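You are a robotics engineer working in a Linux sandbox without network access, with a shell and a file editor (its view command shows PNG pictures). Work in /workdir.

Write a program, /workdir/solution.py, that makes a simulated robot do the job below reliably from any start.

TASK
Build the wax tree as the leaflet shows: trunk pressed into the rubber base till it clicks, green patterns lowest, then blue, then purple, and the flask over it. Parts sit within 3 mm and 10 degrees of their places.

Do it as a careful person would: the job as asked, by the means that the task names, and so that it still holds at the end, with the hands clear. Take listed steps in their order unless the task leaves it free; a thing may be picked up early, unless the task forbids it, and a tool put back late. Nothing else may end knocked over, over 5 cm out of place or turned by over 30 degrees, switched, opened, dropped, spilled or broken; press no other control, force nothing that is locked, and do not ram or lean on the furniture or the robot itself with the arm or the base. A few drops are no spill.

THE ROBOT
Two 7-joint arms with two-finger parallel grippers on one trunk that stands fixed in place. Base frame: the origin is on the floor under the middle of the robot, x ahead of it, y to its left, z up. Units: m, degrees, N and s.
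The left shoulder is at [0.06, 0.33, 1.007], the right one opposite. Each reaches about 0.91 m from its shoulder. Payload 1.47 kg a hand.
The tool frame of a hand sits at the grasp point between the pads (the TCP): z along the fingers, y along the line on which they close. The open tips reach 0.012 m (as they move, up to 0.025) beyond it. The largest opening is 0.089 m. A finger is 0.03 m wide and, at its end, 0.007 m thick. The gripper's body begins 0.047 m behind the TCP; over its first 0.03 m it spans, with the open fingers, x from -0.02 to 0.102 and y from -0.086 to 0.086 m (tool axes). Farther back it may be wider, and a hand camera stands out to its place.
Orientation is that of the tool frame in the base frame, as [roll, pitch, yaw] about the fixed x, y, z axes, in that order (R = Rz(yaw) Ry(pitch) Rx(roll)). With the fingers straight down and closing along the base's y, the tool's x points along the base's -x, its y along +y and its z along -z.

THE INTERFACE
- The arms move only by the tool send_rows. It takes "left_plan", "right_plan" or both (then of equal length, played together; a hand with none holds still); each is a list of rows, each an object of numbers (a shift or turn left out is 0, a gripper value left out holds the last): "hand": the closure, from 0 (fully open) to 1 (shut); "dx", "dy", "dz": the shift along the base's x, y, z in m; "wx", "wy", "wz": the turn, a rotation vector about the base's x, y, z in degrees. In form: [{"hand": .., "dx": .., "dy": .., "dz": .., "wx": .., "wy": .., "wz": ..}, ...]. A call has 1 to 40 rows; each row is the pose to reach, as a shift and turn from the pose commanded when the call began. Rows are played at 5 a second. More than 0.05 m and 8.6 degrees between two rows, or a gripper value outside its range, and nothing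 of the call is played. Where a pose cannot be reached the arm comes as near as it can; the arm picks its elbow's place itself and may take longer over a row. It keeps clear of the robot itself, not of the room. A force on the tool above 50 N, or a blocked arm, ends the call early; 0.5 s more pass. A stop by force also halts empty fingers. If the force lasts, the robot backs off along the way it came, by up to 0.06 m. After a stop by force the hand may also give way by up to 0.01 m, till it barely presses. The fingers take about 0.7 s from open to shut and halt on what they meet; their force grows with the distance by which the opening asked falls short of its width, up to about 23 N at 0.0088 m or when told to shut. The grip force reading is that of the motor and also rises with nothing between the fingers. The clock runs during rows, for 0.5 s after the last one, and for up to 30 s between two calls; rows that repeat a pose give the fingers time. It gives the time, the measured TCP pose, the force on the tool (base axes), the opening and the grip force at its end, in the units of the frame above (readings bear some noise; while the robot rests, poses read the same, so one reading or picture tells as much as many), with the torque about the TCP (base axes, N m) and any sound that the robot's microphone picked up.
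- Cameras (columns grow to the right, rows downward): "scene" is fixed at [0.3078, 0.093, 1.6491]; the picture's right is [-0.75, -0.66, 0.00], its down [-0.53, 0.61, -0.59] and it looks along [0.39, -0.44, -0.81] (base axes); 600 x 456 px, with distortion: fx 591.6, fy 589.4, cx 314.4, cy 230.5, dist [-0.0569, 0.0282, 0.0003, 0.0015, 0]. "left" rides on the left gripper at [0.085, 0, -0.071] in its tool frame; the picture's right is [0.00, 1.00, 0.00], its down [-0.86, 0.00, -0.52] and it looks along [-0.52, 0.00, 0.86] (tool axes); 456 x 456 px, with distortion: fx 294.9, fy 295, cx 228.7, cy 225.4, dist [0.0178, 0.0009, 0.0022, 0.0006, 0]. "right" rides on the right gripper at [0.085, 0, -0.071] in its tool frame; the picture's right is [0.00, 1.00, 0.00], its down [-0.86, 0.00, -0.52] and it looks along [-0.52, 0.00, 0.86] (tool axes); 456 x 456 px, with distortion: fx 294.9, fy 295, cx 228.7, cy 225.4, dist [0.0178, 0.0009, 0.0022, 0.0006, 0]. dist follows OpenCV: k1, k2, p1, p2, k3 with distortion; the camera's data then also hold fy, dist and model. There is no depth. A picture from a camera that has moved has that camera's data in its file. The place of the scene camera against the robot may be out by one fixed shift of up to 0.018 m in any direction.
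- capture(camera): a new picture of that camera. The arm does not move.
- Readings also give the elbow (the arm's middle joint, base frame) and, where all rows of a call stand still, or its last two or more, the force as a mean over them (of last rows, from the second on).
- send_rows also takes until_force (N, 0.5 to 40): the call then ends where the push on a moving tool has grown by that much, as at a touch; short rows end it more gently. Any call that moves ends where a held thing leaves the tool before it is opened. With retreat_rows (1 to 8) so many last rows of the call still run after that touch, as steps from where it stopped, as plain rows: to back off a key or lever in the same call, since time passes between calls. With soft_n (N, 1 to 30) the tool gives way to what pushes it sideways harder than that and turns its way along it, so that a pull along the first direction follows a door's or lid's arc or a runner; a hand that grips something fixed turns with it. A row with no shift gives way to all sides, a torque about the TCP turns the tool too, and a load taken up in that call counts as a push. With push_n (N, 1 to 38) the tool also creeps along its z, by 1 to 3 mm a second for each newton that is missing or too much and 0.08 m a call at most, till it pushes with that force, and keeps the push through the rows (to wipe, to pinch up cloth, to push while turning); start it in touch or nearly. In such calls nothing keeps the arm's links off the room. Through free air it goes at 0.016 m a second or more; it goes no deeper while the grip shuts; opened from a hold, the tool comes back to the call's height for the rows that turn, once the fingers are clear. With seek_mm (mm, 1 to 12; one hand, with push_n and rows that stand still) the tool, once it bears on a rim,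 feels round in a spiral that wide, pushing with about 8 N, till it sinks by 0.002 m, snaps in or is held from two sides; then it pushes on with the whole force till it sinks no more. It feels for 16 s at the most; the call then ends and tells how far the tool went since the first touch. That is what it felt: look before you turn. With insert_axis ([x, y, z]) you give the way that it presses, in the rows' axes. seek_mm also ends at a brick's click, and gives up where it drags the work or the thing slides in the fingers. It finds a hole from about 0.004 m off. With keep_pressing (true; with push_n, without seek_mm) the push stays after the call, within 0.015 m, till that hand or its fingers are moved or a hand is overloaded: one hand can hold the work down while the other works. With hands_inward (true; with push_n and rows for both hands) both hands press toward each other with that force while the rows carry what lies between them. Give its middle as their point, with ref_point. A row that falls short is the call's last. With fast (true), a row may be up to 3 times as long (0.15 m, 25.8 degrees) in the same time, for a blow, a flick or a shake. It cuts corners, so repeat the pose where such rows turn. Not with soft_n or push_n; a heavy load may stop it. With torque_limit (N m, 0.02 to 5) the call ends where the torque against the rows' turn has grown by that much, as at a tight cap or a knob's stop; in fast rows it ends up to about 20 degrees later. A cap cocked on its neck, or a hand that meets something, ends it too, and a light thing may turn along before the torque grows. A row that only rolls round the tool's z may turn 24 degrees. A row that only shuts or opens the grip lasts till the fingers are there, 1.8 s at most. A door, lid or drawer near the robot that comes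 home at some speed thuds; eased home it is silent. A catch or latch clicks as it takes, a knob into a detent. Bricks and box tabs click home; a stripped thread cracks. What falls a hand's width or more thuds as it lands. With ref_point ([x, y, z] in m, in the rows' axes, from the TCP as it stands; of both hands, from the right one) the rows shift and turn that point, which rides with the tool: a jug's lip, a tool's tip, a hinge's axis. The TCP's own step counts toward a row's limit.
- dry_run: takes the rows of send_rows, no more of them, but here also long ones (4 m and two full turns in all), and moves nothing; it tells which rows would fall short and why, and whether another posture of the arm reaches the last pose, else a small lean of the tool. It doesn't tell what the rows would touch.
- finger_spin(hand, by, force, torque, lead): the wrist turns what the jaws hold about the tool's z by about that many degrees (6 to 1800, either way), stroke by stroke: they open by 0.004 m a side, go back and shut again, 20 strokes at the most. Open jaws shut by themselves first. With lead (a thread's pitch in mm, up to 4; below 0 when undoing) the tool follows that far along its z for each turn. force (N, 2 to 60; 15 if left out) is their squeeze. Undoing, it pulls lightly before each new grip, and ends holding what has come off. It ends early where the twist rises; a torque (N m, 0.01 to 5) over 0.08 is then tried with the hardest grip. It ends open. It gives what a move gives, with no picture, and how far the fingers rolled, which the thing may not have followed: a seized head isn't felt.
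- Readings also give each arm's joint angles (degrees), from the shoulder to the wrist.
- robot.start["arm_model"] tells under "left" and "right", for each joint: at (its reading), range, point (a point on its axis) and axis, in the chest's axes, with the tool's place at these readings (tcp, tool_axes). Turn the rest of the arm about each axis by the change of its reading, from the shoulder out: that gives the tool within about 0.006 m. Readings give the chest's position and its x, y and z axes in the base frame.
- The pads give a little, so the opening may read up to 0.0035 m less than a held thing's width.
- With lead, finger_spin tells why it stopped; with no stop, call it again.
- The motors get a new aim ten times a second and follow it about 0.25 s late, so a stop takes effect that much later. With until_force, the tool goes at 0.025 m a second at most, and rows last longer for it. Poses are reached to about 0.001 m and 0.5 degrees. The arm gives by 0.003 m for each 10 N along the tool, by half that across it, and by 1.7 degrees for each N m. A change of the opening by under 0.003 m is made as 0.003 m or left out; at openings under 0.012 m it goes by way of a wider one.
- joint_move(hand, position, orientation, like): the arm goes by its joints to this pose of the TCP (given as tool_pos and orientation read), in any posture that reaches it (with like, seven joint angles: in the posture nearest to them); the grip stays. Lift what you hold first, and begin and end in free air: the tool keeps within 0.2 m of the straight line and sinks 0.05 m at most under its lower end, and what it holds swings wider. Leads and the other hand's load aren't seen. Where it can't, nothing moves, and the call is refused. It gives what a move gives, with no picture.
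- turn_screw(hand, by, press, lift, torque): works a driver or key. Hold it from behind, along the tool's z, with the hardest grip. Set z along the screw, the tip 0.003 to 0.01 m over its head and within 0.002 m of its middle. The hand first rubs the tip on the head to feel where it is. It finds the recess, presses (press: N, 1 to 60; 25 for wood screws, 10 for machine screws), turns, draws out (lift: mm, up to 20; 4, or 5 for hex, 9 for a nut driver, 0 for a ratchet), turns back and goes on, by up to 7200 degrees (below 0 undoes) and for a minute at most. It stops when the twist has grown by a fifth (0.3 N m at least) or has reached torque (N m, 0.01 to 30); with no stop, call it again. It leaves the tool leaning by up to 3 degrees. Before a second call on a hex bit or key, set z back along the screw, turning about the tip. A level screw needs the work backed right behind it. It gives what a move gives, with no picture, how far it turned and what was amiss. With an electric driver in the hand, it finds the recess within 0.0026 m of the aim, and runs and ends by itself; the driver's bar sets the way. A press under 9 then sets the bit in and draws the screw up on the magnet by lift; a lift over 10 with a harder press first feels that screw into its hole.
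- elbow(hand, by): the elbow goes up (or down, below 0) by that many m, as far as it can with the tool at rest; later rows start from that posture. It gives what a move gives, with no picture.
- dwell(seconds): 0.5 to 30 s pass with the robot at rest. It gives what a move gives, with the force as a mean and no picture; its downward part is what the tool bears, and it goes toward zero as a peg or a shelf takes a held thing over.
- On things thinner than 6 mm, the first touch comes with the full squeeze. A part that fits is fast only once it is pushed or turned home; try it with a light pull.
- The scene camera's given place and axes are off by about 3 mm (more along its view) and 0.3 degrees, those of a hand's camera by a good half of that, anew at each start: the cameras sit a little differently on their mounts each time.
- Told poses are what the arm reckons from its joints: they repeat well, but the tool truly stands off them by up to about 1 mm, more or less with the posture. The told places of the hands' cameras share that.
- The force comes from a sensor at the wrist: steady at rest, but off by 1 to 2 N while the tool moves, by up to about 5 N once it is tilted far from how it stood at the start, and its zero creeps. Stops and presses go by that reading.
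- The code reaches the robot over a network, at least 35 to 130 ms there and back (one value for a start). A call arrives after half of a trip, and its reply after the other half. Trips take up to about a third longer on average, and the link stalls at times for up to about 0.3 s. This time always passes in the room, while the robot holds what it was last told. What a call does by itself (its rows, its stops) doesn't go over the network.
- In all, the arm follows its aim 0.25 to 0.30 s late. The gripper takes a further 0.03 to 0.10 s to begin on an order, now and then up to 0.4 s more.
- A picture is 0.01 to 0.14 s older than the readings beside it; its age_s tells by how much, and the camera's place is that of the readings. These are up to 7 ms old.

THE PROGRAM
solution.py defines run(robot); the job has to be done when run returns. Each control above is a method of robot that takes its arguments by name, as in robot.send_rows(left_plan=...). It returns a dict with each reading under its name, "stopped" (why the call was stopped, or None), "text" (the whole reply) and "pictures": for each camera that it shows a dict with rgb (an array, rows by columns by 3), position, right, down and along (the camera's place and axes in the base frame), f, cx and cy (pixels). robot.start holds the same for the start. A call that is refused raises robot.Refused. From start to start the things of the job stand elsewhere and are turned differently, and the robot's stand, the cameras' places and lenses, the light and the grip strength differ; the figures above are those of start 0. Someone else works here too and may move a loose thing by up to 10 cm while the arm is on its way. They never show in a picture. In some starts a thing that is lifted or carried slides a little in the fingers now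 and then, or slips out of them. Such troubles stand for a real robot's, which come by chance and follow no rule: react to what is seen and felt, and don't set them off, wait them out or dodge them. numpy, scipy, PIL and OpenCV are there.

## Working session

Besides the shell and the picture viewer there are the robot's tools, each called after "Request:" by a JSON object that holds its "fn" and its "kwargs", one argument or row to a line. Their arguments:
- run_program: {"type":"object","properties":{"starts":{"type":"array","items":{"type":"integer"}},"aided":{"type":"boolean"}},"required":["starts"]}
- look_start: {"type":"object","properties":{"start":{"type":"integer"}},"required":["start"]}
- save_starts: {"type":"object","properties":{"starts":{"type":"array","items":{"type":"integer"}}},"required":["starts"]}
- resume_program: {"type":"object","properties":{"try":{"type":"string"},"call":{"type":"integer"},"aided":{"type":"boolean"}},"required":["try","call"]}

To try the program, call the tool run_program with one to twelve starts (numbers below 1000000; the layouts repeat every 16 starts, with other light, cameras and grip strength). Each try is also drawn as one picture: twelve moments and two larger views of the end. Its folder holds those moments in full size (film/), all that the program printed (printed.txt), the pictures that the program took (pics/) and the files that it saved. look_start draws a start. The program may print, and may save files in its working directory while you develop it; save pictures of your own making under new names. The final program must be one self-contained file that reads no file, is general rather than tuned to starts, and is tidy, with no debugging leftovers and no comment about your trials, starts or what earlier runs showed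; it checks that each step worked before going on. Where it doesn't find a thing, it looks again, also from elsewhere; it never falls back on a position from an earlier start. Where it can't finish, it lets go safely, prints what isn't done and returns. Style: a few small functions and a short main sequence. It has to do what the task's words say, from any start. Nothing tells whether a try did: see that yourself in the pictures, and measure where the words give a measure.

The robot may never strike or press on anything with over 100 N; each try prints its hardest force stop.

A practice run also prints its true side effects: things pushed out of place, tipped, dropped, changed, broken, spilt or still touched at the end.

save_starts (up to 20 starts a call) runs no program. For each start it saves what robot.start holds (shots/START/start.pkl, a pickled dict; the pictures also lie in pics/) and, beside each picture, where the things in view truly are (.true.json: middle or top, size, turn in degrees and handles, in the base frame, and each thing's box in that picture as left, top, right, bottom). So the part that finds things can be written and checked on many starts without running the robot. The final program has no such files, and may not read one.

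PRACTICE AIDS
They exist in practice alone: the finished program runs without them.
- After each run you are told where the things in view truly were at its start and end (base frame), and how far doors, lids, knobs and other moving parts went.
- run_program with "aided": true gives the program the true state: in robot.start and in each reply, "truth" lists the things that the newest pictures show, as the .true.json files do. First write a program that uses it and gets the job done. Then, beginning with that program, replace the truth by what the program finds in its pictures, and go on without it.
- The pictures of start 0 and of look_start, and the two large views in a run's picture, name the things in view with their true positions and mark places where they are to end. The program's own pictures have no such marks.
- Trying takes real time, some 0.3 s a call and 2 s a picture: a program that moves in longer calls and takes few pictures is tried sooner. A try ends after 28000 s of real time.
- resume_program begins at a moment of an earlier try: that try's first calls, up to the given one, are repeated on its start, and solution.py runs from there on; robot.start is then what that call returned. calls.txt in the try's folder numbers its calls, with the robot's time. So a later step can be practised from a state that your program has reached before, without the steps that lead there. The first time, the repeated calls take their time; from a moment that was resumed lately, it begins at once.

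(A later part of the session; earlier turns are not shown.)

```bash
cd /workdir/dev; wc -l p1.py p2.py; cat p1.py
```

```text
  300 p1.py
  661 p2.py
  961 total
"""Builds the wax tree with the right hand, guided by that hand's camera.

Poses are 4x4 matrices, lengths are in metres and angles in degrees. A part's own frame has its
origin at its foot and z along its axis; the rubber base shares the frame of the trunk that sits in it.
Poses are measured by fitting the parts' outlines to pictures.
"""
from collections import namedtuple
from contextlib import suppress
from functools import partial
from itertools import product

import cv2
import numpy as np
from numpy.linalg import inv, norm
from scipy.spatial.transform import Rotation

MM, CELL = 0.001, 0.002
UP = np.array([0.0, 0.0, 1.0])
TABLE, TABLE_EDGE = 0.74, 0.47
GRID = np.dstack(np.broadcast_arrays(*np.mgrid[0.40:1.0:CELL, -0.92:0.20:CELL], TABLE))


# ---------------------------------------------------------------- poses

def shift(x=0.0, y=0.0, z=0.0):
    pose = np.eye(4)
    pose[:3, 3] = x, y, z
    return pose


def turn(x=0.0, y=0.0, z=0.0):
    pose = np.eye(4)
    pose[:3, :3] = Rotation.from_rotvec([x, y, z], degrees=True).as_matrix()
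    return pose


def place(pose):
    return pose[:3, 3]


def turn_of(pose):
    return Rotation.from_matrix(pose[:3, :3]).as_rotvec(degrees=True)


def apply(pose, points):
    return np.asarray(points) @ pose[:3, :3].T + pose[:3, 3]


def bearing(vector):
    return np.degrees(np.arctan2(vector[1], vector[0]))


def wrap(angle, period=360, near=0):
    return (angle - near + period / 2) % period - period / 2 + near


def tilt(pose):
    return np.degrees(np.arccos(np.clip(pose[2, 2], -1, 1)))


def upright(pose):
    return shift(*place(pose)) @ turn(z=bearing(pose[:, 0]))


def at_height(pose, height):
    return shift(z=TABLE + height - pose[2, 3]) @ pose


def tool_at(point, yaw, lean=0):
    """Fingers down with the camera on the side `yaw`, then leaned so that they point that way."""
    return shift(*point) @ turn(z=yaw) @ turn(y=-lean) @ turn(x=180)


# ---------------------------------------------------------------- the parts

# A model is a list of shapes: convex solids seen by their outline, and lines with their dark side to the left.
Shape = namedtuple("Shape", "tone solids lines", defaults=((), ()))


def lathe(*profile, sides=24):
    """The corners of a solid of revolution, from (radius, height) pairs in mm."""
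    a = np.arange(sides) * 2 * np.pi / sides
    return np.vstack([np.c_[r * np.cos(a), r * np.sin(a), np.full(sides, z)] for r, z in profile]) * MM


def box(*spans):
    return np.array(list(product(*spans))) * MM


def ring(radius):
    band = lathe((radius - 0.75, -3.9), (radius, -3.15), (radius, 3.15), (radius - 0.75, 3.9), sides=40)
    return apply(shift(z=RING_HEIGHT) @ turn(x=90), band)


def socket(tier, k):
    """The pose, in the trunk's frame, of the pattern that sits in socket k of a tier."""
    return turn(z=90 * k + 45 * (tier != 1)) @ shift(z=0.019 + 0.027 * tier) @ turn(y=45) @ shift(z=0.011)


def finger_lines():
    """The straight edges of the fully open fingers, in the tool frame."""
    ends = np.array([[(-14.4, 44.5, -22), (-14.4, 44.5, 5)], [(-10, 44.5, 10.8), (10, 44.5, 10.8)],
                     [(14.9, 47, 10.9), (14.9, 50.5, 10.9)], [(15.9, 51.5, 7), (15.9, 51.5, -1)]]) * MM
    mirrored = ends[:, ::-1] * [1, -1, 1]
    return [np.linspace(b, a, 16) for a, b in np.vstack([ends, mirrored])]


def finger_solids(opening):
    y = opening / 2 / MM
    z = 25 - 13 * (y / 44.5) ** 2
    pad = box((-16, 16), (y, y + 8), (z - 45, z))
    link = np.vstack([box((-12, 12), (y, y + 23), (z - 35,)), box((-16, 16), (y / 2, y + 60), (-60,))])
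    return [solid * [1, side, 1] for solid in (pad, box((-11, 11), (y, y + 13), (z - 45, z - 5)), link)
            for side in (1, -1)]


TIERS = ("green", "blue", "purple")
RING_HEIGHT, STEM_DEPTH, BLOCK_FLOOR = 0.024, 0.010, 0.006
TRUNK_HEIGHT, PEG_DEPTH, PEG_FLOOR, HOLDER_FLOOR = 0.108, 0.013, 0.012, 0.007
BASE_RIM, BASE_FLOOR, FLASK_HEIGHT = 0.020, 0.008, 0.130

STEM = lathe((1.2, 0), (2, 0.8), (2, 14), sides=12)
BODIES = {"green": [ring(10.22)],
          "blue": [ring(10.38), box((-6.2, 6.2), (-5.05, 5.05), (33.1, 35.9))],
          "purple": [ring(10.36), lathe((3.6, 34), (5.05, 38.6), (4, 39.5))]}
PLANTED = {colour: [Shape(colour, body)] for colour, body in BODIES.items()}
PATTERN = {colour: [Shape(colour, body + [STEM])] for colour, body in BODIES.items()}
TUBES = [apply(socket(tier, k), lathe((4.2, -7), (4.2, 10))) for tier in range(3) for k in range(4)]
TRUNK = [Shape("red", [lathe((6, 13), (6, 105), (4.5, 108))] + TUBES)]
BASE = [Shape("black", [lathe((58, -12), (58, 8), (51, 8), sides=90)])]
CROWDED_TREE = TRUNK + BASE + [Shape("blue", [apply(socket(1, k) @ turn(y=4), solid) for solid in BODIES["blue"]])
                               for k in range(4)]
PEG_HOLE = [Shape("black", lines=[apply(turn(z=90 * k), np.linspace((3.9, -3, 13), (3.9, 3, 13), 20) * MM)
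                                  for k in range(4)])]
STEM_HOLE = [Shape("black", lines=[lathe((2.4, 10))])]
FLASK_RIM = [Shape("steel", lines=[lathe((49, 130), sides=180)])]
FLASK = FLASK_RIM + [Shape("steel", lines=[lathe((49, 0), sides=90)[::-1]])]
FINGERS = [Shape("black", lines=finger_lines())]
HUES = {"red": (4, 19), "green": (142, 48), "blue": (222, 26), "purple": (286, 36)}
CONTRASTS = {"black": 2.0, "steel": 6.0}


# ---------------------------------------------------------------- seeing

def hull(pixels):
    """The corner indices of the outline of a convex solid, and the outward normals of its sides."""
    corners = cv2.convexHull(pixels.astype(np.float32), returnPoints=False)[:, 0]
    sides = pixels[np.roll(corners, -1)] - pixels[corners]
    return corners, sides[:, ::-1] * [1, -1] / (norm(sides, axis=1, keepdims=True) + 1e-9)


def covered(pixels, solid_pixels):
    corners, normals = hull(solid_pixels)
    return (pixels @ normals.T < (normals * solid_pixels[corners]).sum(1)).all(-1)


def sample(image, pixels):
    return cv2.remap(image, pixels.astype(np.float32), None, cv2.INTER_LINEAR, borderMode=cv2.BORDER_REPLICATE)


def camera_pose(picture):
    pose = shift(*picture["position"])
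    pose[:3, :3] = Rotation.from_matrix(np.c_[picture["right"], picture["down"], picture["along"]]).as_matrix()
    return pose


class View:
    """A picture and the pose of its camera."""

    def __init__(self, picture, camera):
        self.camera = camera
        self.focal = np.array([picture["f"], picture.get("fy", picture["f"])])
        self.centre = np.array([picture["cx"], picture["cy"]])
        self.lens = picture.get("dist", np.zeros(5))
        self.rgb = cv2.GaussianBlur(np.asarray(picture["rgb"], np.float32), (0, 0), 0.5)
        self.tones = {}
        self.clear = np.zeros(self.rgb.shape[:2], np.float32)
        self.clear[4:-16, 4:-4] = 1

    def hide(self, solids, margin=4):
        """Leaves out what lies behind these solids or within some pixels of them."""
        for pixels in map(self.project, solids):
            corners = pixels[hull(pixels)[0]].round().astype(np.int32)
            cv2.fillConvexPoly(self.clear, corners, 0)
            cv2.polylines(self.clear, [corners], True, 0, 2 * margin + 1)
        return self

    def project(self, points):
        q = (points - place(self.camera)) @ self.camera[:3, :3]
        depth = np.maximum(q[..., 2], 0.01)
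        x, y = np.clip(q[..., 0] / depth, -3, 3), np.clip(q[..., 1] / depth, -3, 3)
        k1, k2, p1, p2, k3 = self.lens
        r = np.minimum(x * x + y * y, 2)
        scale = 1 + r * (k1 + r * (k2 + r * k3)) + 2 * (p1 * y + p2 * x)
        return np.stack([x * scale + p2 * r, y * scale + p1 * r], -1) * self.focal + self.centre

    def tone(self, name):
        """An image that is about 1 higher on things of this tone than beside them."""
        if name not in self.tones:
            if name in HUES:
                hue, saturation, value = cv2.split(cv2.cvtColor(self.rgb, cv2.COLOR_RGB2HSV))
                middle, width = HUES[name]
                fit = np.minimum((width - abs(wrap(hue - middle))) / 5, (saturation * value - 5) / 8)
                self.tones[name] = np.clip(np.minimum(fit, (saturation - 0.15) / 0.12), 0, 1)
            else:
                self.tones[name] = -CONTRASTS[name] * np.log(self.rgb.mean(2) + 12)
        return self.tones[name]

    def plan(self, image, height):
        """An image laid onto the grid at a height over the table; what can't be seen is NaN."""
        pixels = self.project(GRID + UP * height)
        plan = sample(image, pixels)
        plan[sample(self.clear, pixels) < 0.5] = np.nan
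        return plan

    def spots(self, tone, height, inner, outer):
        """Places where a tone fills the inner radius (mm) and not the outer one, the clearest first."""
        level, votes = self.plan(self.tone(tone), height), 0
        for way in lathe((1 / CELL, 0), sides=32)[:, :2]:
            within, beyond = (np.roll(level, (way * radius).round().astype(int), (0, 1)) for radius in (inner, outer))
            votes += np.nan_to_num(np.clip(within - beyond, 0, 1)) / 32
        votes = cv2.GaussianBlur(votes, (0, 0), 1)
        peaks = (votes == cv2.dilate(votes, np.ones((19, 19)))) & (votes > 0.15)
        return GRID[peaks][np.argsort(-votes[peaks])]

    def outline(self, shape, pose):
        """Points on the visible outline of a shape, in its own frame, and their outward normals in the picture."""
        points, normals = [], []
        solids = [self.project(apply(pose, solid)) for solid in shape.solids]
        for solid, pixels in zip(shape.solids, solids):
            corners, sides = hull(pixels)
            loop = np.append(corners, corners[0])
            way = np.r_[0, np.cumsum(norm(np.diff(pixels[loop], axis=0), axis=1))]
            stations = np.linspace(0, way[-1], min(int(way[-1] / 1.5), 200), endpoint=False)
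            points.append(np.stack([np.interp(stations, way, axis) for axis in solid[loop].T], 1))
            normals.append(sides[np.searchsorted(way, stations, "right") - 1])
        for line in shape.lines:
            along = np.gradient(self.project(apply(pose, line)), axis=0)
            points.append(line)
            normals.append(along[:, ::-1] * [-1, 1] / (norm(along, axis=1, keepdims=True) + 1e-9))
        points, normals = np.vstack(points), np.vstack(normals)
        if not len(points):
            return points, normals
        probes = self.project(apply(pose, points))[:, None] + normals[:, None] * np.array([[0.2], [3.0], [5.0]])
        free = sample(self.clear, probes).min(1) > 0.5
        for pixels in solids:
            free &= ~covered(probes[:, :2], pixels).any(1)
        return points[free], normals[free]

    def edges(self, shape, pose, reach):
        """Outline points, their normals, the edges found within `reach` pixels of them, and how sure those are."""
        points, normals = self.outline(shape, pose)
        pixels = self.project(apply(pose, points))
        if not len(points):
            return points, normals, pixels, np.zeros(0)
        steps = np.arange(-reach - 2, reach + 2.1, 0.5)
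        lines = pixels[:, None] + normals[:, None] * steps[:, None]
        tone, rgb = sample(self.tone(shape.tone), lines), sample(self.rgb, lines)
        drop = np.clip(tone[:, :-8] - tone[:, 8:], 0, 1)
        slope = norm(rgb[:, 2:-6] - rgb[:, 6:-2], axis=2)
        best = np.argmax(drop * np.sqrt(slope) / (1 + 0.5 * (steps[4:-4] / reach) ** 2), axis=1)
        pixels = pixels + normals * steps[best + 4, None]
        across = sample(self.rgb, pixels[:, None] + normals[:, None] * np.arange(-1.75, 2, 0.5)[:, None])
        contrast = across[:, 0] - across[:, -1]
        inside = ((across - across[:, -1:]) * contrast[:, None]).sum(2) / ((contrast ** 2).sum(1)[:, None] + 1)
        pixels = pixels + normals * (np.clip(inside, 0, 1).sum(1) / 2 - 2)[:, None]
        return points, normals, pixels, np.clip(2 * drop[np.arange(len(best)), best] - 0.5, 0, 1)


def fit(views, model, guess, slack, reaches=(14, 10, 6, 3, 2), pivot=0.0):
    """Fits a model's pose to pictures; gives the pose and the share of the outline that lies on edges.

    slack is how far the guess may be off, along and about its own axes (mm, degrees), at the height `pivot`.
    """
    def posed(x):
        move = x * slack
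        return guess @ shift(*(move[:3] * MM + UP * pivot)) @ turn(*move[3:]) @ shift(z=-pivot)

    def misses(x):
        pose = posed(x)
        return np.concatenate([((view.project(apply(pose, points)) - pixels) * normals).sum(1)
                               for view, points, normals, pixels, _ in found])

    x = np.zeros(6)
    for reach in reaches:
        found = [(view, *view.edges(shape, posed(x), reach)) for view in views for shape in model]
        sure = np.concatenate([edges[-1] for edges in found])
        if sure.sum() < 8:
            return guess, 0.0
        miss, start = misses(x), x
        jacobian = np.stack([(misses(x + step) - miss) * 1e5 for step in np.eye(6) / 1e5], 1)
        for _ in range(4):
            weight = sure / (1 + ((miss + jacobian @ (x - start)) * 3 / reach) ** 2) * (3 / reach) ** 2
            lever = jacobian.T * weight
            x = np.linalg.solve(lever @ jacobian + np.eye(6), lever @ (jacobian @ start - miss))
    return posed(x), float(np.mean(sure * (abs(misses(x)) < 1)))


def best_fit(views, model, guesses, slack, **options):
    return max((fit(views, model, guess, slack, **options) for guess in guesses), key=lambda result: result[1])
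```

```bash
cd /workdir/dev; head -c 29000 p2.py
```

```text
# ---------------------------------------------------------------- the arm

SHOULDER = np.array([0.06, -0.33, 1.007])
CLEARANCE, SURVEY_HEIGHT = 0.185, 0.38
SHUT, WIDE = 0.002, 0.0895
# Boxes round a finger, its link and the hand's body: spans along the tool's axes, y counted from the pad.
HAND = np.array([[(-15, 15), (0, 12), (-20, 24)], [(-14, 14), (0, 35), (-50, -10)],
                 [(-22, 112), (-45, 60), (-300, -42)], [(-42, 0), (-45, 35), (-300, -75)]]) * MM


class Setback(Exception):
    """A step did not work out."""


def rows_for(way, spin, step):
    count = int(np.clip(np.ceil(max(norm(way) / step, norm(spin) / 8)), 1, 38))
    return [dict(zip(("dx", "dy", "dz", "wx", "wy", "wz"), (np.r_[way, spin] * min(i / count, 1)).tolist()))
            for i in range(1, count + 2)]


def stretch(point):
    return norm((point - SHOULDER)[..., :2], axis=-1)


def swivel(direction, point):
    """The angle between a direction and the one in which the arm reaches out to a point."""
    return wrap(bearing(direction) - bearing(point - SHOULDER))


def spare_reach(tool):
    """By how much the arm could stretch beyond a pose of the tool."""
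    wrist = apply(tool, UP * -0.247) - SHOULDER
    return 0.643 - np.hypot(wrist @ tool[:3, 2], norm(np.cross(wrist, tool[:3, 2])) - 0.076)


def spare_room(tool, opening, obstacles):
    """How far the hand stays from the nearest of some points."""
    points = apply(inv(tool), obstacles)[:, None]
    points[..., 1] = abs(points[..., 1]) - opening / 2
    return np.maximum(HAND[..., 0] - points, points - HAND[..., 1]).max(2).min()


def alike(pose, other):
    return norm(place(pose) - place(other)) < 0.008 and norm(turn_of(pose @ inv(other))) < 8


class Arm:
    """The right arm and its camera; `aim` is the pose last commanded and `tool` the one last measured."""

    def __init__(self, robot):
        self.robot = robot
        self.note(robot.start)
        self.aim = self.tool
        self.mount = inv(self.tool) @ camera_pose(robot.start["pictures"]["right"])
        self.taken_at, self.misses = None, []

    def note(self, reply):
        self.tool = shift(*reply["right_tool_pos"])
        self.tool[:3, :3] = Rotation.from_euler("xyz", reply["right_orientation"], degrees=True).as_matrix()
        self.opening, self.force = reply["right_gripper_width"], np.array(reply["right_force"])
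        self.holding = self.opening > SHUT and reply["right_grasp_force"] > 0.3
        self.squeeze, self.heard = reply["right_grasp_force"], reply.get("heard") or ""
        return bool(reply["stopped"])

    def look(self, masked=True):
        """Takes a picture, as a rule with the fingers left out of it."""
        view = View(self.robot.capture(camera="right")["pictures"]["right"], self.tool @ self.mount)
        return view.hide([apply(self.tool, solid) for solid in finger_solids(self.opening) if masked], 0)

    def grip(self, opening):
        if abs(opening - self.opening) > 0.002:
            self.note(self.robot.send_rows(right_plan=[{"hand": max(1 - opening / WIDE, 0)}] * 3))

    def pinch(self):
        """Closes across a ring a little farther each time till it is just held, as a firm grip would crush it."""
        for opening in np.arange(22, 19, -0.2) * MM:
            self.grip(0.027)
            self.grip(opening)
            if self.squeeze > 1.4:
                return

    def move(self, goal, step=0.04, **stop):
        """Goes straight to a pose, never turning the wrist through its stop; tells whether it was halted."""
        swing = bearing(goal[:, 0]) - bearing(self.aim[:, 0])
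        start, way, spin, held = self.aim, place(goal - self.aim), turn_of(goal @ inv(self.aim)), self.holding
        if abs(swing) > 150:
            halfway = shift(*(place(start) + way / 2)) @ turn(z=swing / 2) @ shift(*-place(start)) @ start
            return self.move(halfway, step, **stop) or self.move(goal, step, **stop)
        halted = self.note(self.robot.send_rows(right_plan=rows_for(way, spin, step), **stop))
        fell_short = norm(place(self.tool) - place(goal)) > 0.002 + norm(self.force) * 0.0004
        self.aim = self.tool if halted or fell_short else goal
        if held and not self.holding and self.taken_at is not None:
            raise Setback("a part slipped out of the fingers")
        if halted and not stop:
            raise Setback("the arm was stopped on its way")
        if halted and norm(spin) < 1:
            self.aim = shift(*way * ((place(self.tool) - place(start)) @ way / (way @ way))) @ start
        return halted

    def rise(self, height=CLEARANCE):
        if self.aim[2, 3] < TABLE + height - 0.002:
            self.move(at_height(self.aim, height))

    def fly(self, goal, height=CLEARANCE):
        """Goes to a pose, or to over it if it lies under the height at which nothing stands."""
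        self.rise(height)
        self.move(at_height(goal, max(goal[2, 3] - TABLE, height)))

    def lower(self, goal):
        halted = self.aim[2, 3] > goal[2, 3] + 0.002 and self.move(goal, until_force=6)
        if halted or self.tool[2, 3] > goal[2, 3] + 0.006:
            raise Setback("the hand can't get down")

    def peer(self, spot, height=CLEARANCE):
        """Looks straight down on a spot."""
        self.fly(tool_at((spot[0] - 0.03, spot[1], TABLE + height), 0, 25), min(height, CLEARANCE))
        self.grip(WIDE)
        return self.look()

    def unwind(self, goal):
        """Goes high over a pose by the joints, into a relaxed posture."""
        self.rise(SURVEY_HEIGHT - 0.12)
        goal = at_height(goal, SURVEY_HEIGHT)
        angles = Rotation.from_matrix(goal[:3, :3]).as_euler("xyz", degrees=True)
        halted = self.note(self.robot.joint_move(hand="right", position=place(goal).tolist(),
                                                 orientation=angles.tolist(), like=[0, 0, 0, 100, 0, 45, 0]))
        self.aim = self.tool if halted else goal

    def survey(self, x, y):
        """Looks down on the table from high up."""
        self.unwind(tool_at((x, y, 0), 0, 35))
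        self.grip(WIDE)
        return self.look()

    def choose(self, choices, poses_for, opening, obstacles):
        """The first choice whose pose of the hand has reach and room and hasn't missed; later poses count less."""
        def spare(tool):
            twist = (150 - 100 * max(tool[2, 0], 0) - abs(swivel(tool[:, 0], place(tool)))) * MM
            least = min(spare_reach(shift(z=0.03) @ tool), twist, spare_room(tool, opening, obstacles), 0.003)
            return least - 0.005 * sum(alike(tool, miss) for miss in self.misses)

        merits = [sum(spare(tool) / 20 ** i for i, tool in enumerate(poses_for(choice))) for choice in choices]
        if max(merits) < -0.012:
            raise Setback("the hand has no room")
        return choices[np.argmax(merits)]


# ---------------------------------------------------------------- finding

# How a thing is looked for: the tone that shows it from afar, at what height on it and between which radii,
# on which side of the table first, and how far from the shoulder at most, which leaves out the leaflet's drawings.
Mark = namedtuple("Mark", "tone height inner outer side reach")
FALLS = ([turn(z=yaw) @ turn(y=90) @ turn(z=roll) for yaw in range(0, 360, 30) for roll in (0, 90)]
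         + [turn(z=yaw) @ turn(y=flip) for yaw in range(0, 180, 45) for flip in (0, 180)])


class Part:
    """A thing of the job: its model, the height of its foot over the table as it stands, and its pose if known."""

    def __init__(self, name, model, foot, mark, slack, hidden=()):
        self.name, self.model, self.foot, self.mark, self.slack, self.hidden = name, model, foot, mark, slack, hidden
        self.pose = self.in_hand = None
        self.views, self.good_score = [], 0.65

    def sightings(self, arm):
        tone, height, inner, outer, side, reach = self.mark
        for x, y in product((0.62, 0.54), sorted((-0.2, -0.4, -0.6), key=lambda y: abs(y - side))):
            view = arm.survey(x, y).hide(self.hidden)
            spots = view.spots(tone, self.foot + height, inner, outer)
            for spot in np.roll(spots[(stretch(spots) < reach) & (spots[:, 0] > TABLE_EDGE)][:5], -len(arm.misses), 0):
                yield view, spot

    def find(self, arm):
        """Finds the part standing upright."""
        for view, spot in self.sightings(arm):
            guesses = [shift(*spot + UP * self.foot) @ turn(z=yaw) for yaw in range(0, 180, 22)]
            pose, score = best_fit([view], self.model, guesses, [8, 8, 0, 0, 0, 30], reaches=(6, 4, 2, 2))
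            if score > self.good_score:
                self.pose = pose
                return
        raise Setback(f"no standing {self.name} can be found")

    def examine(self, arm):
        """Finds the part however it stands or lies, from close pictures on several sides."""
        for _, spot in self.sightings(arm):
            top = arm.peer(spot, 0.16).hide(self.hidden)
            cells = np.vstack([spot, GRID[top.plan(top.tone(self.mark.tone), 0.02) > 0.5]])
            for _ in range(4):
                spot = cells[norm(cells - spot, axis=1) < 0.6 * self.mark.height].mean(0)
            views = [top] + [arm.peer(spot[:2] + aside, 0.16).hide(self.hidden)
                             for aside in ((-0.02, 0.13), (-0.13, 0), (-0.02, -0.13))]
            guesses = [shift(*spot + UP * 0.02) @ fall @ shift(z=-self.mark.height) for fall in FALLS]
            pose, score = best_fit(views, self.model, guesses, [8, 8, 8, 15, 15, 15], pivot=self.mark.height)
            if score > 0.5:
                self.pose, self.views = pose, views
                return
        raise Setback(f"no {self.name} can be found")

    def track(self, view):
        """Follows the part in a new picture."""
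        guess = upright(self.pose) if tilt(self.pose) < 5 else self.pose
        self.pose, score = fit(self.views + [view], self.model, guess, self.slack, pivot=self.mark.height)
        if score < 0.65 * self.good_score:
            self.pose = None
            raise Setback(f"the {self.name} is no longer where it was")


def table_top(view):
    """The middle of the widest patch of bare table within easy reach, and low points on all that stands there."""
    colours = np.log(view.plan(view.rgb, 0.016) + 5)
    colours -= np.nanmedian(colours, (0, 1))
    oddness = norm(colours - 0.8 * colours.mean(2, keepdims=True), axis=2)
    room = cv2.distanceTransform((oddness < 0.16).astype(np.uint8), cv2.DIST_L2, 5) * (stretch(GRID) < 0.6)
    return GRID[room == room.max()][0], GRID[::2, ::2][oddness[::2, ::2] > 0.16] + UP * 0.009


def standing_patterns(view):
    """Points on the patterns that a picture shows in their block."""
    height = BLOCK_FLOOR + RING_HEIGHT
    cells = GRID[sum(view.plan(view.tone(colour), height) for colour in TIERS) > 0.8]
    return [cells + UP * (height + rise) for rise in (-0.006, 0.012)]


def solids_of(model, pose):
    return [apply(pose, solid) for shape in model for solid in shape.solids]


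def crown(tree, tier, empty):
    """The solids of the trunk and of the patterns on it while some sockets of a tier are empty."""
    filled = [socket(level, k) for level in range(tier + 1) for k in range(4) if level < tier or k not in empty]
    return sum((solids_of(PATTERN[TIERS[tier]], tree.pose @ seat) for seat in filled), solids_of(TRUNK, tree.pose))


def surroundings(tree, part, *more):
    return np.vstack([*solids_of(BASE, tree.pose), *part.hidden, *more])


# ---------------------------------------------------------------- handling

# How a held part goes into its seat: the heights from which it is aimed, at which it enters and under which it is in,
# the force that counts as a touch, the spread of further tries, how far it may lie off in the hand, and the height
# at which it is held.
Joint = namedtuple("Joint", "standoff depth home force spread slack pivot")
PEG = Joint(0.035, PEG_DEPTH, 0.006, 4, 1.3, [2, 2, 3, 3, 3, 4], TRUNK_HEIGHT - 0.006)
SOCKET = Joint(0.030, STEM_DEPTH, 0.003, 1.8, 0.5, [5, 0.7, 5, 1.5, 5, 1], RING_HEIGHT)
BLOCK = Joint(0.030, STEM_DEPTH, 0.0055, 2.2, 1.3, [0.7, 0.7, 0.7, 1, 1, 2], RING_HEIGHT)
SKIRT = Joint(0.130, BASE_RIM - BASE_FLOOR, 0.006, 4, 1.3, [3, 3, 2, 2, 2, 0], FLASK_HEIGHT)
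NUDGES = np.vstack([np.zeros((2, 2)), lathe((1, 0), (2, 0), sides=6)[:, :2]])
# How far a stem's tip sinks past the middle of a socket's mouth till it touches, and the allowance for the wrist's
# bending under the flask.
MOUTH_PLAY, FLASK_SAG = 0.0018, (-0.0006, 0.0005)
# Ways to take a fallen part: the hand's turn from where its foot points, its lean, and its offset along the pads.
APPROACHES = [(side + skew, lean, np.sign(lean) * 0.009)
              for skew in (0, 25, -25) for lean in (0, 25, -30, 50) for side in (0, 180)]


def take(arm, part, grip_for, opening, back=UP * 0.03, lift=1.0, leeway=0.006, gently=False):
    """Grips a part, coming from `back` of the grip and at most `leeway` short, and lifts it by a share of that way."""
    arm.misses.append(grip_for(part.pose))
    arm.fly(shift(*back) @ grip_for(part.pose))
    arm.grip(opening)
    arm.lower(shift(*back) @ grip_for(part.pose))
    part.track(arm.look())
    goal = grip_for(part.pose)
    arm.move(shift(*back * 0.8) @ goal)
    if arm.move(goal, 0.002, until_force=4):
        arm.move(shift(z=MM) @ arm.aim)
    arrived = norm(place(arm.tool) - place(goal)) < leeway
    if arrived and gently:
        arm.pinch()
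    elif arrived:
        arm.grip(0)
    if not (arrived and arm.holding):
        arm.move(shift(*back) @ goal, 0.01)
        raise Setback(f"the fingers didn't get the {part.name}")
    arm.misses.pop()
    part.in_hand, arm.taken_at = inv(arm.tool) @ part.pose, arm.aim
    arm.move(shift(*back * lift) @ arm.aim, 0.004)


def let_go(arm, way=UP):
    arm.grip(arm.opening + 0.008)
    arm.taken_at = None
    arm.move(shift(*way * 0.035) @ arm.aim, 0.007)


def push(arm, goal, force, within):
    """Pushes toward a pose, harder where the held part catches; tells whether it came to bear within some way of it."""
    for share in (1, 1.4, 2):
        touched = arm.move(goal, 0.0005, until_force=force * share)
        if not touched or norm(place(arm.tool - goal)) < within:
            return touched
    return False


def set_down(arm, goal):
    arm.fly(goal, goal[2, 3] - TABLE + 0.14)
    if not arm.move(shift(z=0.016) @ goal, until_force=6):
        push(arm, shift(z=-0.003) @ goal, 3, 0.008)
    let_go(arm)


def line_of_sight(arm, in_hand):
    """The direction, in the tool's frame, in which the camera sees the foot of a held part."""
    return place(in_hand - arm.mount) / norm(place(in_hand - arm.mount))


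def aim(arm, part, joint, host):
    """Follows the held part and its host in a new picture."""
    view = arm.look(masked=joint is not BLOCK)
    pose, score = fit([view], part.model, arm.tool @ part.in_hand, joint.slack, (20, 14, 10, 6, 3, 2), joint.pivot)
    seen = inv(arm.tool) @ pose
    if joint is SOCKET:
        sight = line_of_sight(arm, seen)
        seen = shift(*sight * (place(part.in_hand - seen) @ sight)) @ seen
    if score > (0.5 if joint is BLOCK else 0.3):
        part.in_hand = seen
    elif joint is not BLOCK:
        raise Setback(f"the {part.name} sits badly in the fingers")
    host.track(view)


def feel_tip(arm, pattern, touch):
    """Brings a pattern along the line of sight to a pose in which its tip touches; gives its felt pose in the hand."""
    tool, sight = touch @ inv(pattern.in_hand), line_of_sight(arm, pattern.in_hand)
    if not arm.move(tool @ shift(*sight * -0.010), 0.004, until_force=2.5):
        arm.move(tool @ shift(*sight * 0.013), 0.0005, until_force=1.5)
    return shift(*sight * (place(inv(arm.tool) @ tool) @ sight)) @ pattern.in_hand


def check_tip(arm, pattern, tree, seat):
    """Tells by a touch in the socket's mouth whether the pattern's tip is as far from the camera as reckoned.

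    If it has slid, it is measured anew on the trunk's top, where the fingers can't touch first.
    """
    def has_room(in_hand):
        return spare_room(tree.pose @ seat @ inv(in_hand), arm.opening + 0.003, np.vstack(pattern.hidden)) > -MM

    start = arm.aim
    felt = feel_tip(arm, pattern, shift(z=-MOUTH_PLAY) @ tree.pose @ seat @ shift(z=STEM_DEPTH))
    if norm(place(felt - pattern.in_hand)) < 0.003 and has_room(felt):
        pattern.in_hand = felt
        return True
    arm.move(start, 0.008)
    arm.rise()
    pattern.in_hand = feel_tip(arm, pattern, tree.pose @ shift(*UP * (TRUNK_HEIGHT + MM) - place(seat)) @ seat)
    if not has_room(pattern.in_hand):
        raise Setback(f"the {pattern.name} slid so far that the fingers would foul the tree")
    arm.fly(start)
    return False


def insert(arm, part, joint, host, seat=np.eye(4)):
    """Brings the held part over its seat, a pose in the host's frame, and pushes it in along its axis."""
    def tool_for(height, nudge=(0, 0)):
        return host.pose @ seat @ shift(*nudge, height) @ inv(part.in_hand)

    arm.fly(tool_for(joint.standoff), 0.14 + norm(place(part.in_hand)))
    if joint is not BLOCK:
        host.track(arm.look())
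    for nudge in NUDGES * joint.spread:
        arm.lower(tool_for(joint.standoff))
        aim(arm, part, joint, host)
        if joint is not SOCKET:
            arm.move(tool_for(joint.standoff - 0.005, nudge))
        elif not check_tip(arm, part, host, seat):
            continue
        blocked = arm.move(tool_for(joint.depth + 0.004, nudge), 0.005, until_force=joint.force + 1)
        at_rest = arm.force
        if not blocked and push(arm, tool_for(-0.005, nudge), joint.force, joint.home + 0.005):
            # Giving way to the force that is left keeps the host from rocking back when the fingers open.
            arm.move(shift(*np.clip(arm.force - at_rest, -1.5, 1.5) * 0.7 * MM) @ arm.aim, 0.0003)
            return
        arm.move(tool_for(joint.standoff, nudge), 0.008)
    raise Setback(f"the {part.name} won't go in")


def side_grip(height, approach, pose):
    """A grip on a fallen part at a height along its axis."""
    side, lean, offset = approach
    foot = bearing(-pose[:, 2]) if tilt(pose) < 150 else wrap(bearing(pose[:, 0]), 180, 180)
    return tool_at(apply(pose, UP * height), foot + side, lean) @ shift(offset, 0, -0.021)


def drag_clear(arm, part, obstacles):
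    """Slides a hemmed-in part into the open under the lightly pressed tips of the shut fingers."""
    middle = apply(part.pose, UP * part.mark.height)
    walls = (obstacles - middle)[obstacles[:, 2] > middle[2] - 0.005, :2]
    way = max(lathe((30, 0)), key=lambda way: sum(norm(walls - way[:2] / n, axis=1).min() * n for n in (1, 2, 4)))
    tips = middle + way / 8 + UP * 0.008
    tools = [tool_at(tips, yaw, lean) @ shift(np.sign(lean) * 0.015, 0, -0.025)
             for lean in (0, 20, -20) for yaw in sorted(range(-135, 136, 15), key=abs)]
    tool = arm.choose(tools, lambda tool: [tool, shift(*way) @ tool], 0, obstacles)
    arm.fly(tool)
    arm.grip(0)
    arm.lower(shift(z=0.008) @ tool)
    arm.move(shift(z=-0.011) @ tool, 0.0005, until_force=1.5)
    arm.move(shift(*way - UP * MM) @ arm.aim, 0.002, until_force=6)
    arm.rise()


def lay_out(arm, part, spot, next_grip, obstacles):
    """Lays the held part on a spot of the table, turned so that there is room for the next grip."""
    def poses_for(yaw):
        tools = [shift(*spot) @ turn(z=yaw + off) @ tool_at((*-middle[:2], 0.024), 0, lean) for off in (0, -20, 20)]
        return tools[:1] + [next_grip(tool @ part.in_hand) for tool in tools[1:]]

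    lean = min(range(-32, 63, 2), key=lambda lean: abs(tilt(tool_at(spot, 0, lean) @ part.in_hand) - 86))
    middle = apply(tool_at(UP, 0, lean) @ part.in_hand, UP * part.mark.height)
    set_down(arm, poses_for(arm.choose(sorted(range(-150, 151, 15), key=abs), poses_for, 0.04, obstacles))[0])


def stand_up(arm, tree, part, joint, host, seats, best, gently=False):
    """Stands a fallen part in one of the host's seats or, if the `best` approach is barred, lays it out for that."""
    def placing(seat):
        return seat @ shift(z=0.005) @ inv(part.in_hand)

    body, grip_for = solids_of(part.model, part.pose), partial(side_grip, joint.pivot)
    overview = arm.survey(0.54, -0.3).hide([*part.hidden, *body])
    spot, clutter = table_top(overview)
    obstacles = surroundings(tree, part, clutter, *standing_patterns(overview))
    nearby = surroundings(tree, part, clutter, *standing_patterns(part.views.pop(0).hide(body)))
    in_base = norm(apply(inv(tree.pose) @ part.pose, UP * part.mark.height)[:2]) < 0.05
    if not in_base and all(spare_room(grip_for(approach, part.pose), 0.031, nearby) < 0 for approach in APPROACHES):
        drag_clear(arm, part, nearby)
        raise Setback(f"the {part.name} was hemmed in")
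    approach = arm.choose([best] + APPROACHES, lambda approach: [grip_for(approach, part.pose)], 0.031, nearby)
    take(arm, part, partial(grip_for, approach), 0.031, UP * 0.05, leeway=0.005 if gently else 0.011, gently=gently)
    seats = [seat for seat in seats if approach == best and abs(placing(seat)[2, 1]) < 0.17 < -placing(seat)[2, 2]]
    if not seats:
        return lay_out(arm, part, spot, partial(grip_for, best), obstacles)
    seats.sort(key=lambda seat: abs(swivel(placing(seat)[:, 0], place(seat))))
    host.pose = arm.choose(seats, lambda seat: [placing(seat)], arm.opening + 0.008, obstacles)
    arm.unwind(tool_at(place(host.pose), 0, 35))
    insert(arm, part, joint, host)
    let_go(arm)


# ---------------------------------------------------------------- the job

# Each step does one piece of work and tells whether its goal is reached; `wary` is set once something went wrong.

def calibrate(arm, tree, wary):
    """Corrects the camera's mount by where the open fingers show in its picture."""
    view = arm.survey(0.74, -0.45 if wary else -0.3)
    view.clear[:] = 1
    fingers, score = fit([view], FINGERS, arm.tool, [2, 2, 2, 0, 0, 0], (16, 10, 6, 3, 2))
    if score < 0.7:
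        raise Setback("the fingers can't be made out")
    arm.mount = inv(fingers) @ arm.tool @ arm.mount
    return True


def top_grip(pose, period=90, yaw=0):
    return tool_at(apply(pose, UP * (TRUNK_HEIGHT + 0.012)), wrap(bearing(pose[:, 0]), period, yaw))


def peg_seats(arm, tree):
    """The four ways in which the trunk fits the base's square hole; none if the hole is covered."""
    close = tool_at(place(tree.pose) + UP * 0.088, 0)
    arm.fly(close)
    arm.lower(close)
    view = arm.look()
    tree.track(view)
    guesses = [tree.pose @ turn(z=yaw) for yaw in (0, 30, 60)]
    pose, score = best_fit([view], PEG_HOLE, guesses, [0.5, 0.5, 0, 0, 0, 90], reaches=(3, 3, 2, 2, 2))
    return [pose @ turn(z=90 * k) for k in range(4) if score > 0.7]


def press_home(arm):
    for _ in range(25):
        if "snap" in arm.heard or arm.force[2] > 40:
            break
        arm.move(shift(z=-0.0015) @ arm.aim)
    clicked = "snap" in arm.heard
    arm.move(at_height(arm.aim, arm.tool[2, 3] - TABLE))
    let_go(arm)
    if not clicked:
        raise Setback("the trunk didn't click")


def set_trunk(arm, tree, wary):
    trunk = Part("trunk", TRUNK, HOLDER_FLOOR, Mark("red", 0.058, 4, 28, -0.6, 0.79), [5, 5, 2, 2, 2, 8])
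    tree.find(arm)
    (trunk.examine if wary else trunk.find)(arm)
    entered = tilt(trunk.pose) < 20 and norm(place(trunk.pose) - place(tree.pose)) < 0.012
    seats = [] if entered else peg_seats(arm, tree)
    base = Part("base", BASE + PEG_HOLE, PEG_FLOOR, tree.mark, [5, 5, 3, 0, 0, 1])
    if tilt(trunk.pose) > 20:
        return stand_up(arm, tree, trunk, PEG, base, seats, (0, 62, 0.005))
    if not entered and not seats:
        raise Setback("the base's hole can't be made out")
    take(arm, trunk, top_grip, 0.035, lift=not entered)
    if not entered:
        base.pose = max(seats, key=lambda seat: seat[:3, 0] @ trunk.pose[:3, 0])
        insert(arm, trunk, PEG, base)
    pose = at_height(upright(arm.tool @ trunk.in_hand), PEG_FLOOR)
    press_home(arm)
    tree.pose, tree.model, tree.slack = pose, TRUNK + BASE, [4, 4, 0, 0.4, 0.4, 6]
    return True


def empty_sockets(arm, tree, tier):
    if tier == 2:
        tree.model, tree.good_score = CROWDED_TREE, 0.52
    if tree.pose is None:
        tree.find(arm)
    view = arm.peer(place(tree.pose))
    tree.track(view)
    rings = np.array([apply(tree.pose @ socket(tier, k), lathe((7, 24), (3, 31))) for k in range(4)])
    return list(np.flatnonzero(sample(view.tone(TIERS[tier]), view.project(rings)).mean(1) < 0.2))


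def turn_tree(arm, tree, angle, k=0, period=90):
    """Turns the tree by its trunk, gripped across the top tier's socket k, and keeps it within easy reach."""
    take(arm, tree, lambda pose: top_grip(pose @ turn(z=45 + 90 * k), period, -angle / 2), 0.025, lift=0.13)
    spot = SHOULDER + (place(arm.aim) - SHOULDER) * min(1, 0.655 / stretch(place(arm.aim)))
    arm.move(tool_at((*spot[:2], arm.aim[2, 3]), bearing(arm.aim[:, 0]) + angle))
    arm.move(shift(z=-0.008) @ arm.aim, MM, until_force=3)
    tree.pose = at_height(upright(arm.tool @ tree.in_hand), PEG_FLOOR)
    let_go(arm)


def present_socket(arm, tree, tier, empty):
    """Chooses an empty socket, and turns the tree if the hand can't get at it.

    Top-tier patterns crowd the trunk's grip, so the last turn comes after the first of them and serves the rest.
    """
    yaws = {k: swivel(-(tree.pose @ socket(tier, k))[:, 2], place(tree.pose)) for k in empty}
    first = min(empty, key=lambda k: ((k - 1) % 4 in empty, abs(wrap(yaws[k] + 70))))
    if tier < 2:
        handy = [k for k in empty if -85 < yaws[k] < 30]
        if handy:
            return handy[0]
        turn_tree(arm, tree, wrap(-68 - yaws[first]))
    elif len(empty) == 4:
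        return max((k for k in empty if abs(yaws[k]) < 91), key=lambda k: abs(yaws[k]))
    elif len(empty) == 3 and abs(yaws[first] + 90) > 6:
        turn_tree(arm, tree, wrap(-90 - yaws[first]), first - 1, 180)
    return first


def take_pattern(arm, tree, pattern):
    """Takes a standing pattern by its faces, which turns it square to the fingers."""
    def grip_for(pose, side, lean):
        yaw = wrap(bearing(pose[:, 0]), 180, side)
        return tool_at(apply(pose, UP * RING_HEIGHT), yaw, lean) @ shift(-0.003, 0, -0.021)

    pattern.pose, pattern.views = upright(pattern.pose), []
    if abs(pattern.pose[2, 3] - TABLE - BLOCK_FLOOR) < 0.0035:
        pattern.pose = at_height(pattern.pose, BLOCK_FLOOR)
    pattern.model, pattern.slack = PLANTED[pattern.mark.tone], [5, 5, 0, 1, 1, 10]
    side = wrap(bearing(pattern.pose[:, 0]), 180, 70)
    grips = list(product((side, wrap(side + 180)), (-10, 0, -20)))
    side, lean = arm.choose(grips, lambda grip: [grip_for(pattern.pose, *grip)], 0.06, surroundings(tree, pattern))
    take(arm, pattern, lambda pose: grip_for(pose, side, lean), 0.025)
    middle = apply(pattern.in_hand, UP * RING_HEIGHT) * [1, 0, 1]
    pattern.in_hand = shift(*middle) @ turn(y=180 - lean) @ shift(z=-RING_HEIGHT)
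    pattern.model, pattern.pose = PATTERN[pattern.mark.tone], arm.taken_at @ pattern.in_hand


def replant(arm, tree, pattern, hole, emptied):
    """Stands a fallen pattern in one of the block's holes that were emptied and still show as empty."""
    seats = []
    if emptied:
        view = arm.peer(emptied[-1], 0.16).hide(solids_of(pattern.model, pattern.pose), 0)
        for spot in view.spots("black", BLOCK_FLOOR + STEM_DEPTH, 0, 5) + UP * BLOCK_FLOOR:
            pose, score = fit([view], STEM_HOLE, shift(*spot), hole.slack, (4, 3, 2))
            if score > 0.85 and norm(emptied - spot, axis=1).min() < 0.03:
                seats += [pose @ turn(z=yaw) for yaw in range(0, 360, 10)]
    best = (180, max(77 - tilt(pattern.pose), -32), 0)
    stand_up(arm, tree, pattern, BLOCK, hole, seats, best, gently=abs(pattern.pose[2, 1]) > 0.6)


def add_pattern(tier, emptied, arm, tree, wary):
    empty, colour = empty_sockets(arm, tree, tier), TIERS[tier]
    if not empty:
        return True
    seat = socket(tier, present_socket(arm, tree, tier, empty))
    pattern = Part(f"{colour} pattern", (PATTERN if wary else PLANTED)[colour], BLOCK_FLOOR,
                   Mark(colour, RING_HEIGHT, 2, 17, -0.2, 0.79), [2, 2, 2, 5, 5, 5], crown(tree, tier, empty))
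    hole = Part("hole", STEM_HOLE, BLOCK_FLOOR, pattern.mark, [3, 3, 0, 0, 0, 0])
    (pattern.examine if wary else pattern.find)(arm)
    if tilt(pattern.pose) > 25:
        return replant(arm, tree, pattern, hole, emptied)
    take_pattern(arm, tree, pattern)
    hole.pose = at_height(upright(pattern.pose), BLOCK_FLOOR)
    emptied.append(place(hole.pose))
    try:
        insert(arm, pattern, SOCKET, tree, seat)
    except Setback:
        if arm.holding:
            arm.taken_at = pattern.pose @ inv(pattern.in_hand)
            insert(arm, pattern, BLOCK, hole)
            let_go(arm)
        raise
    let_go(arm, -arm.ai
```

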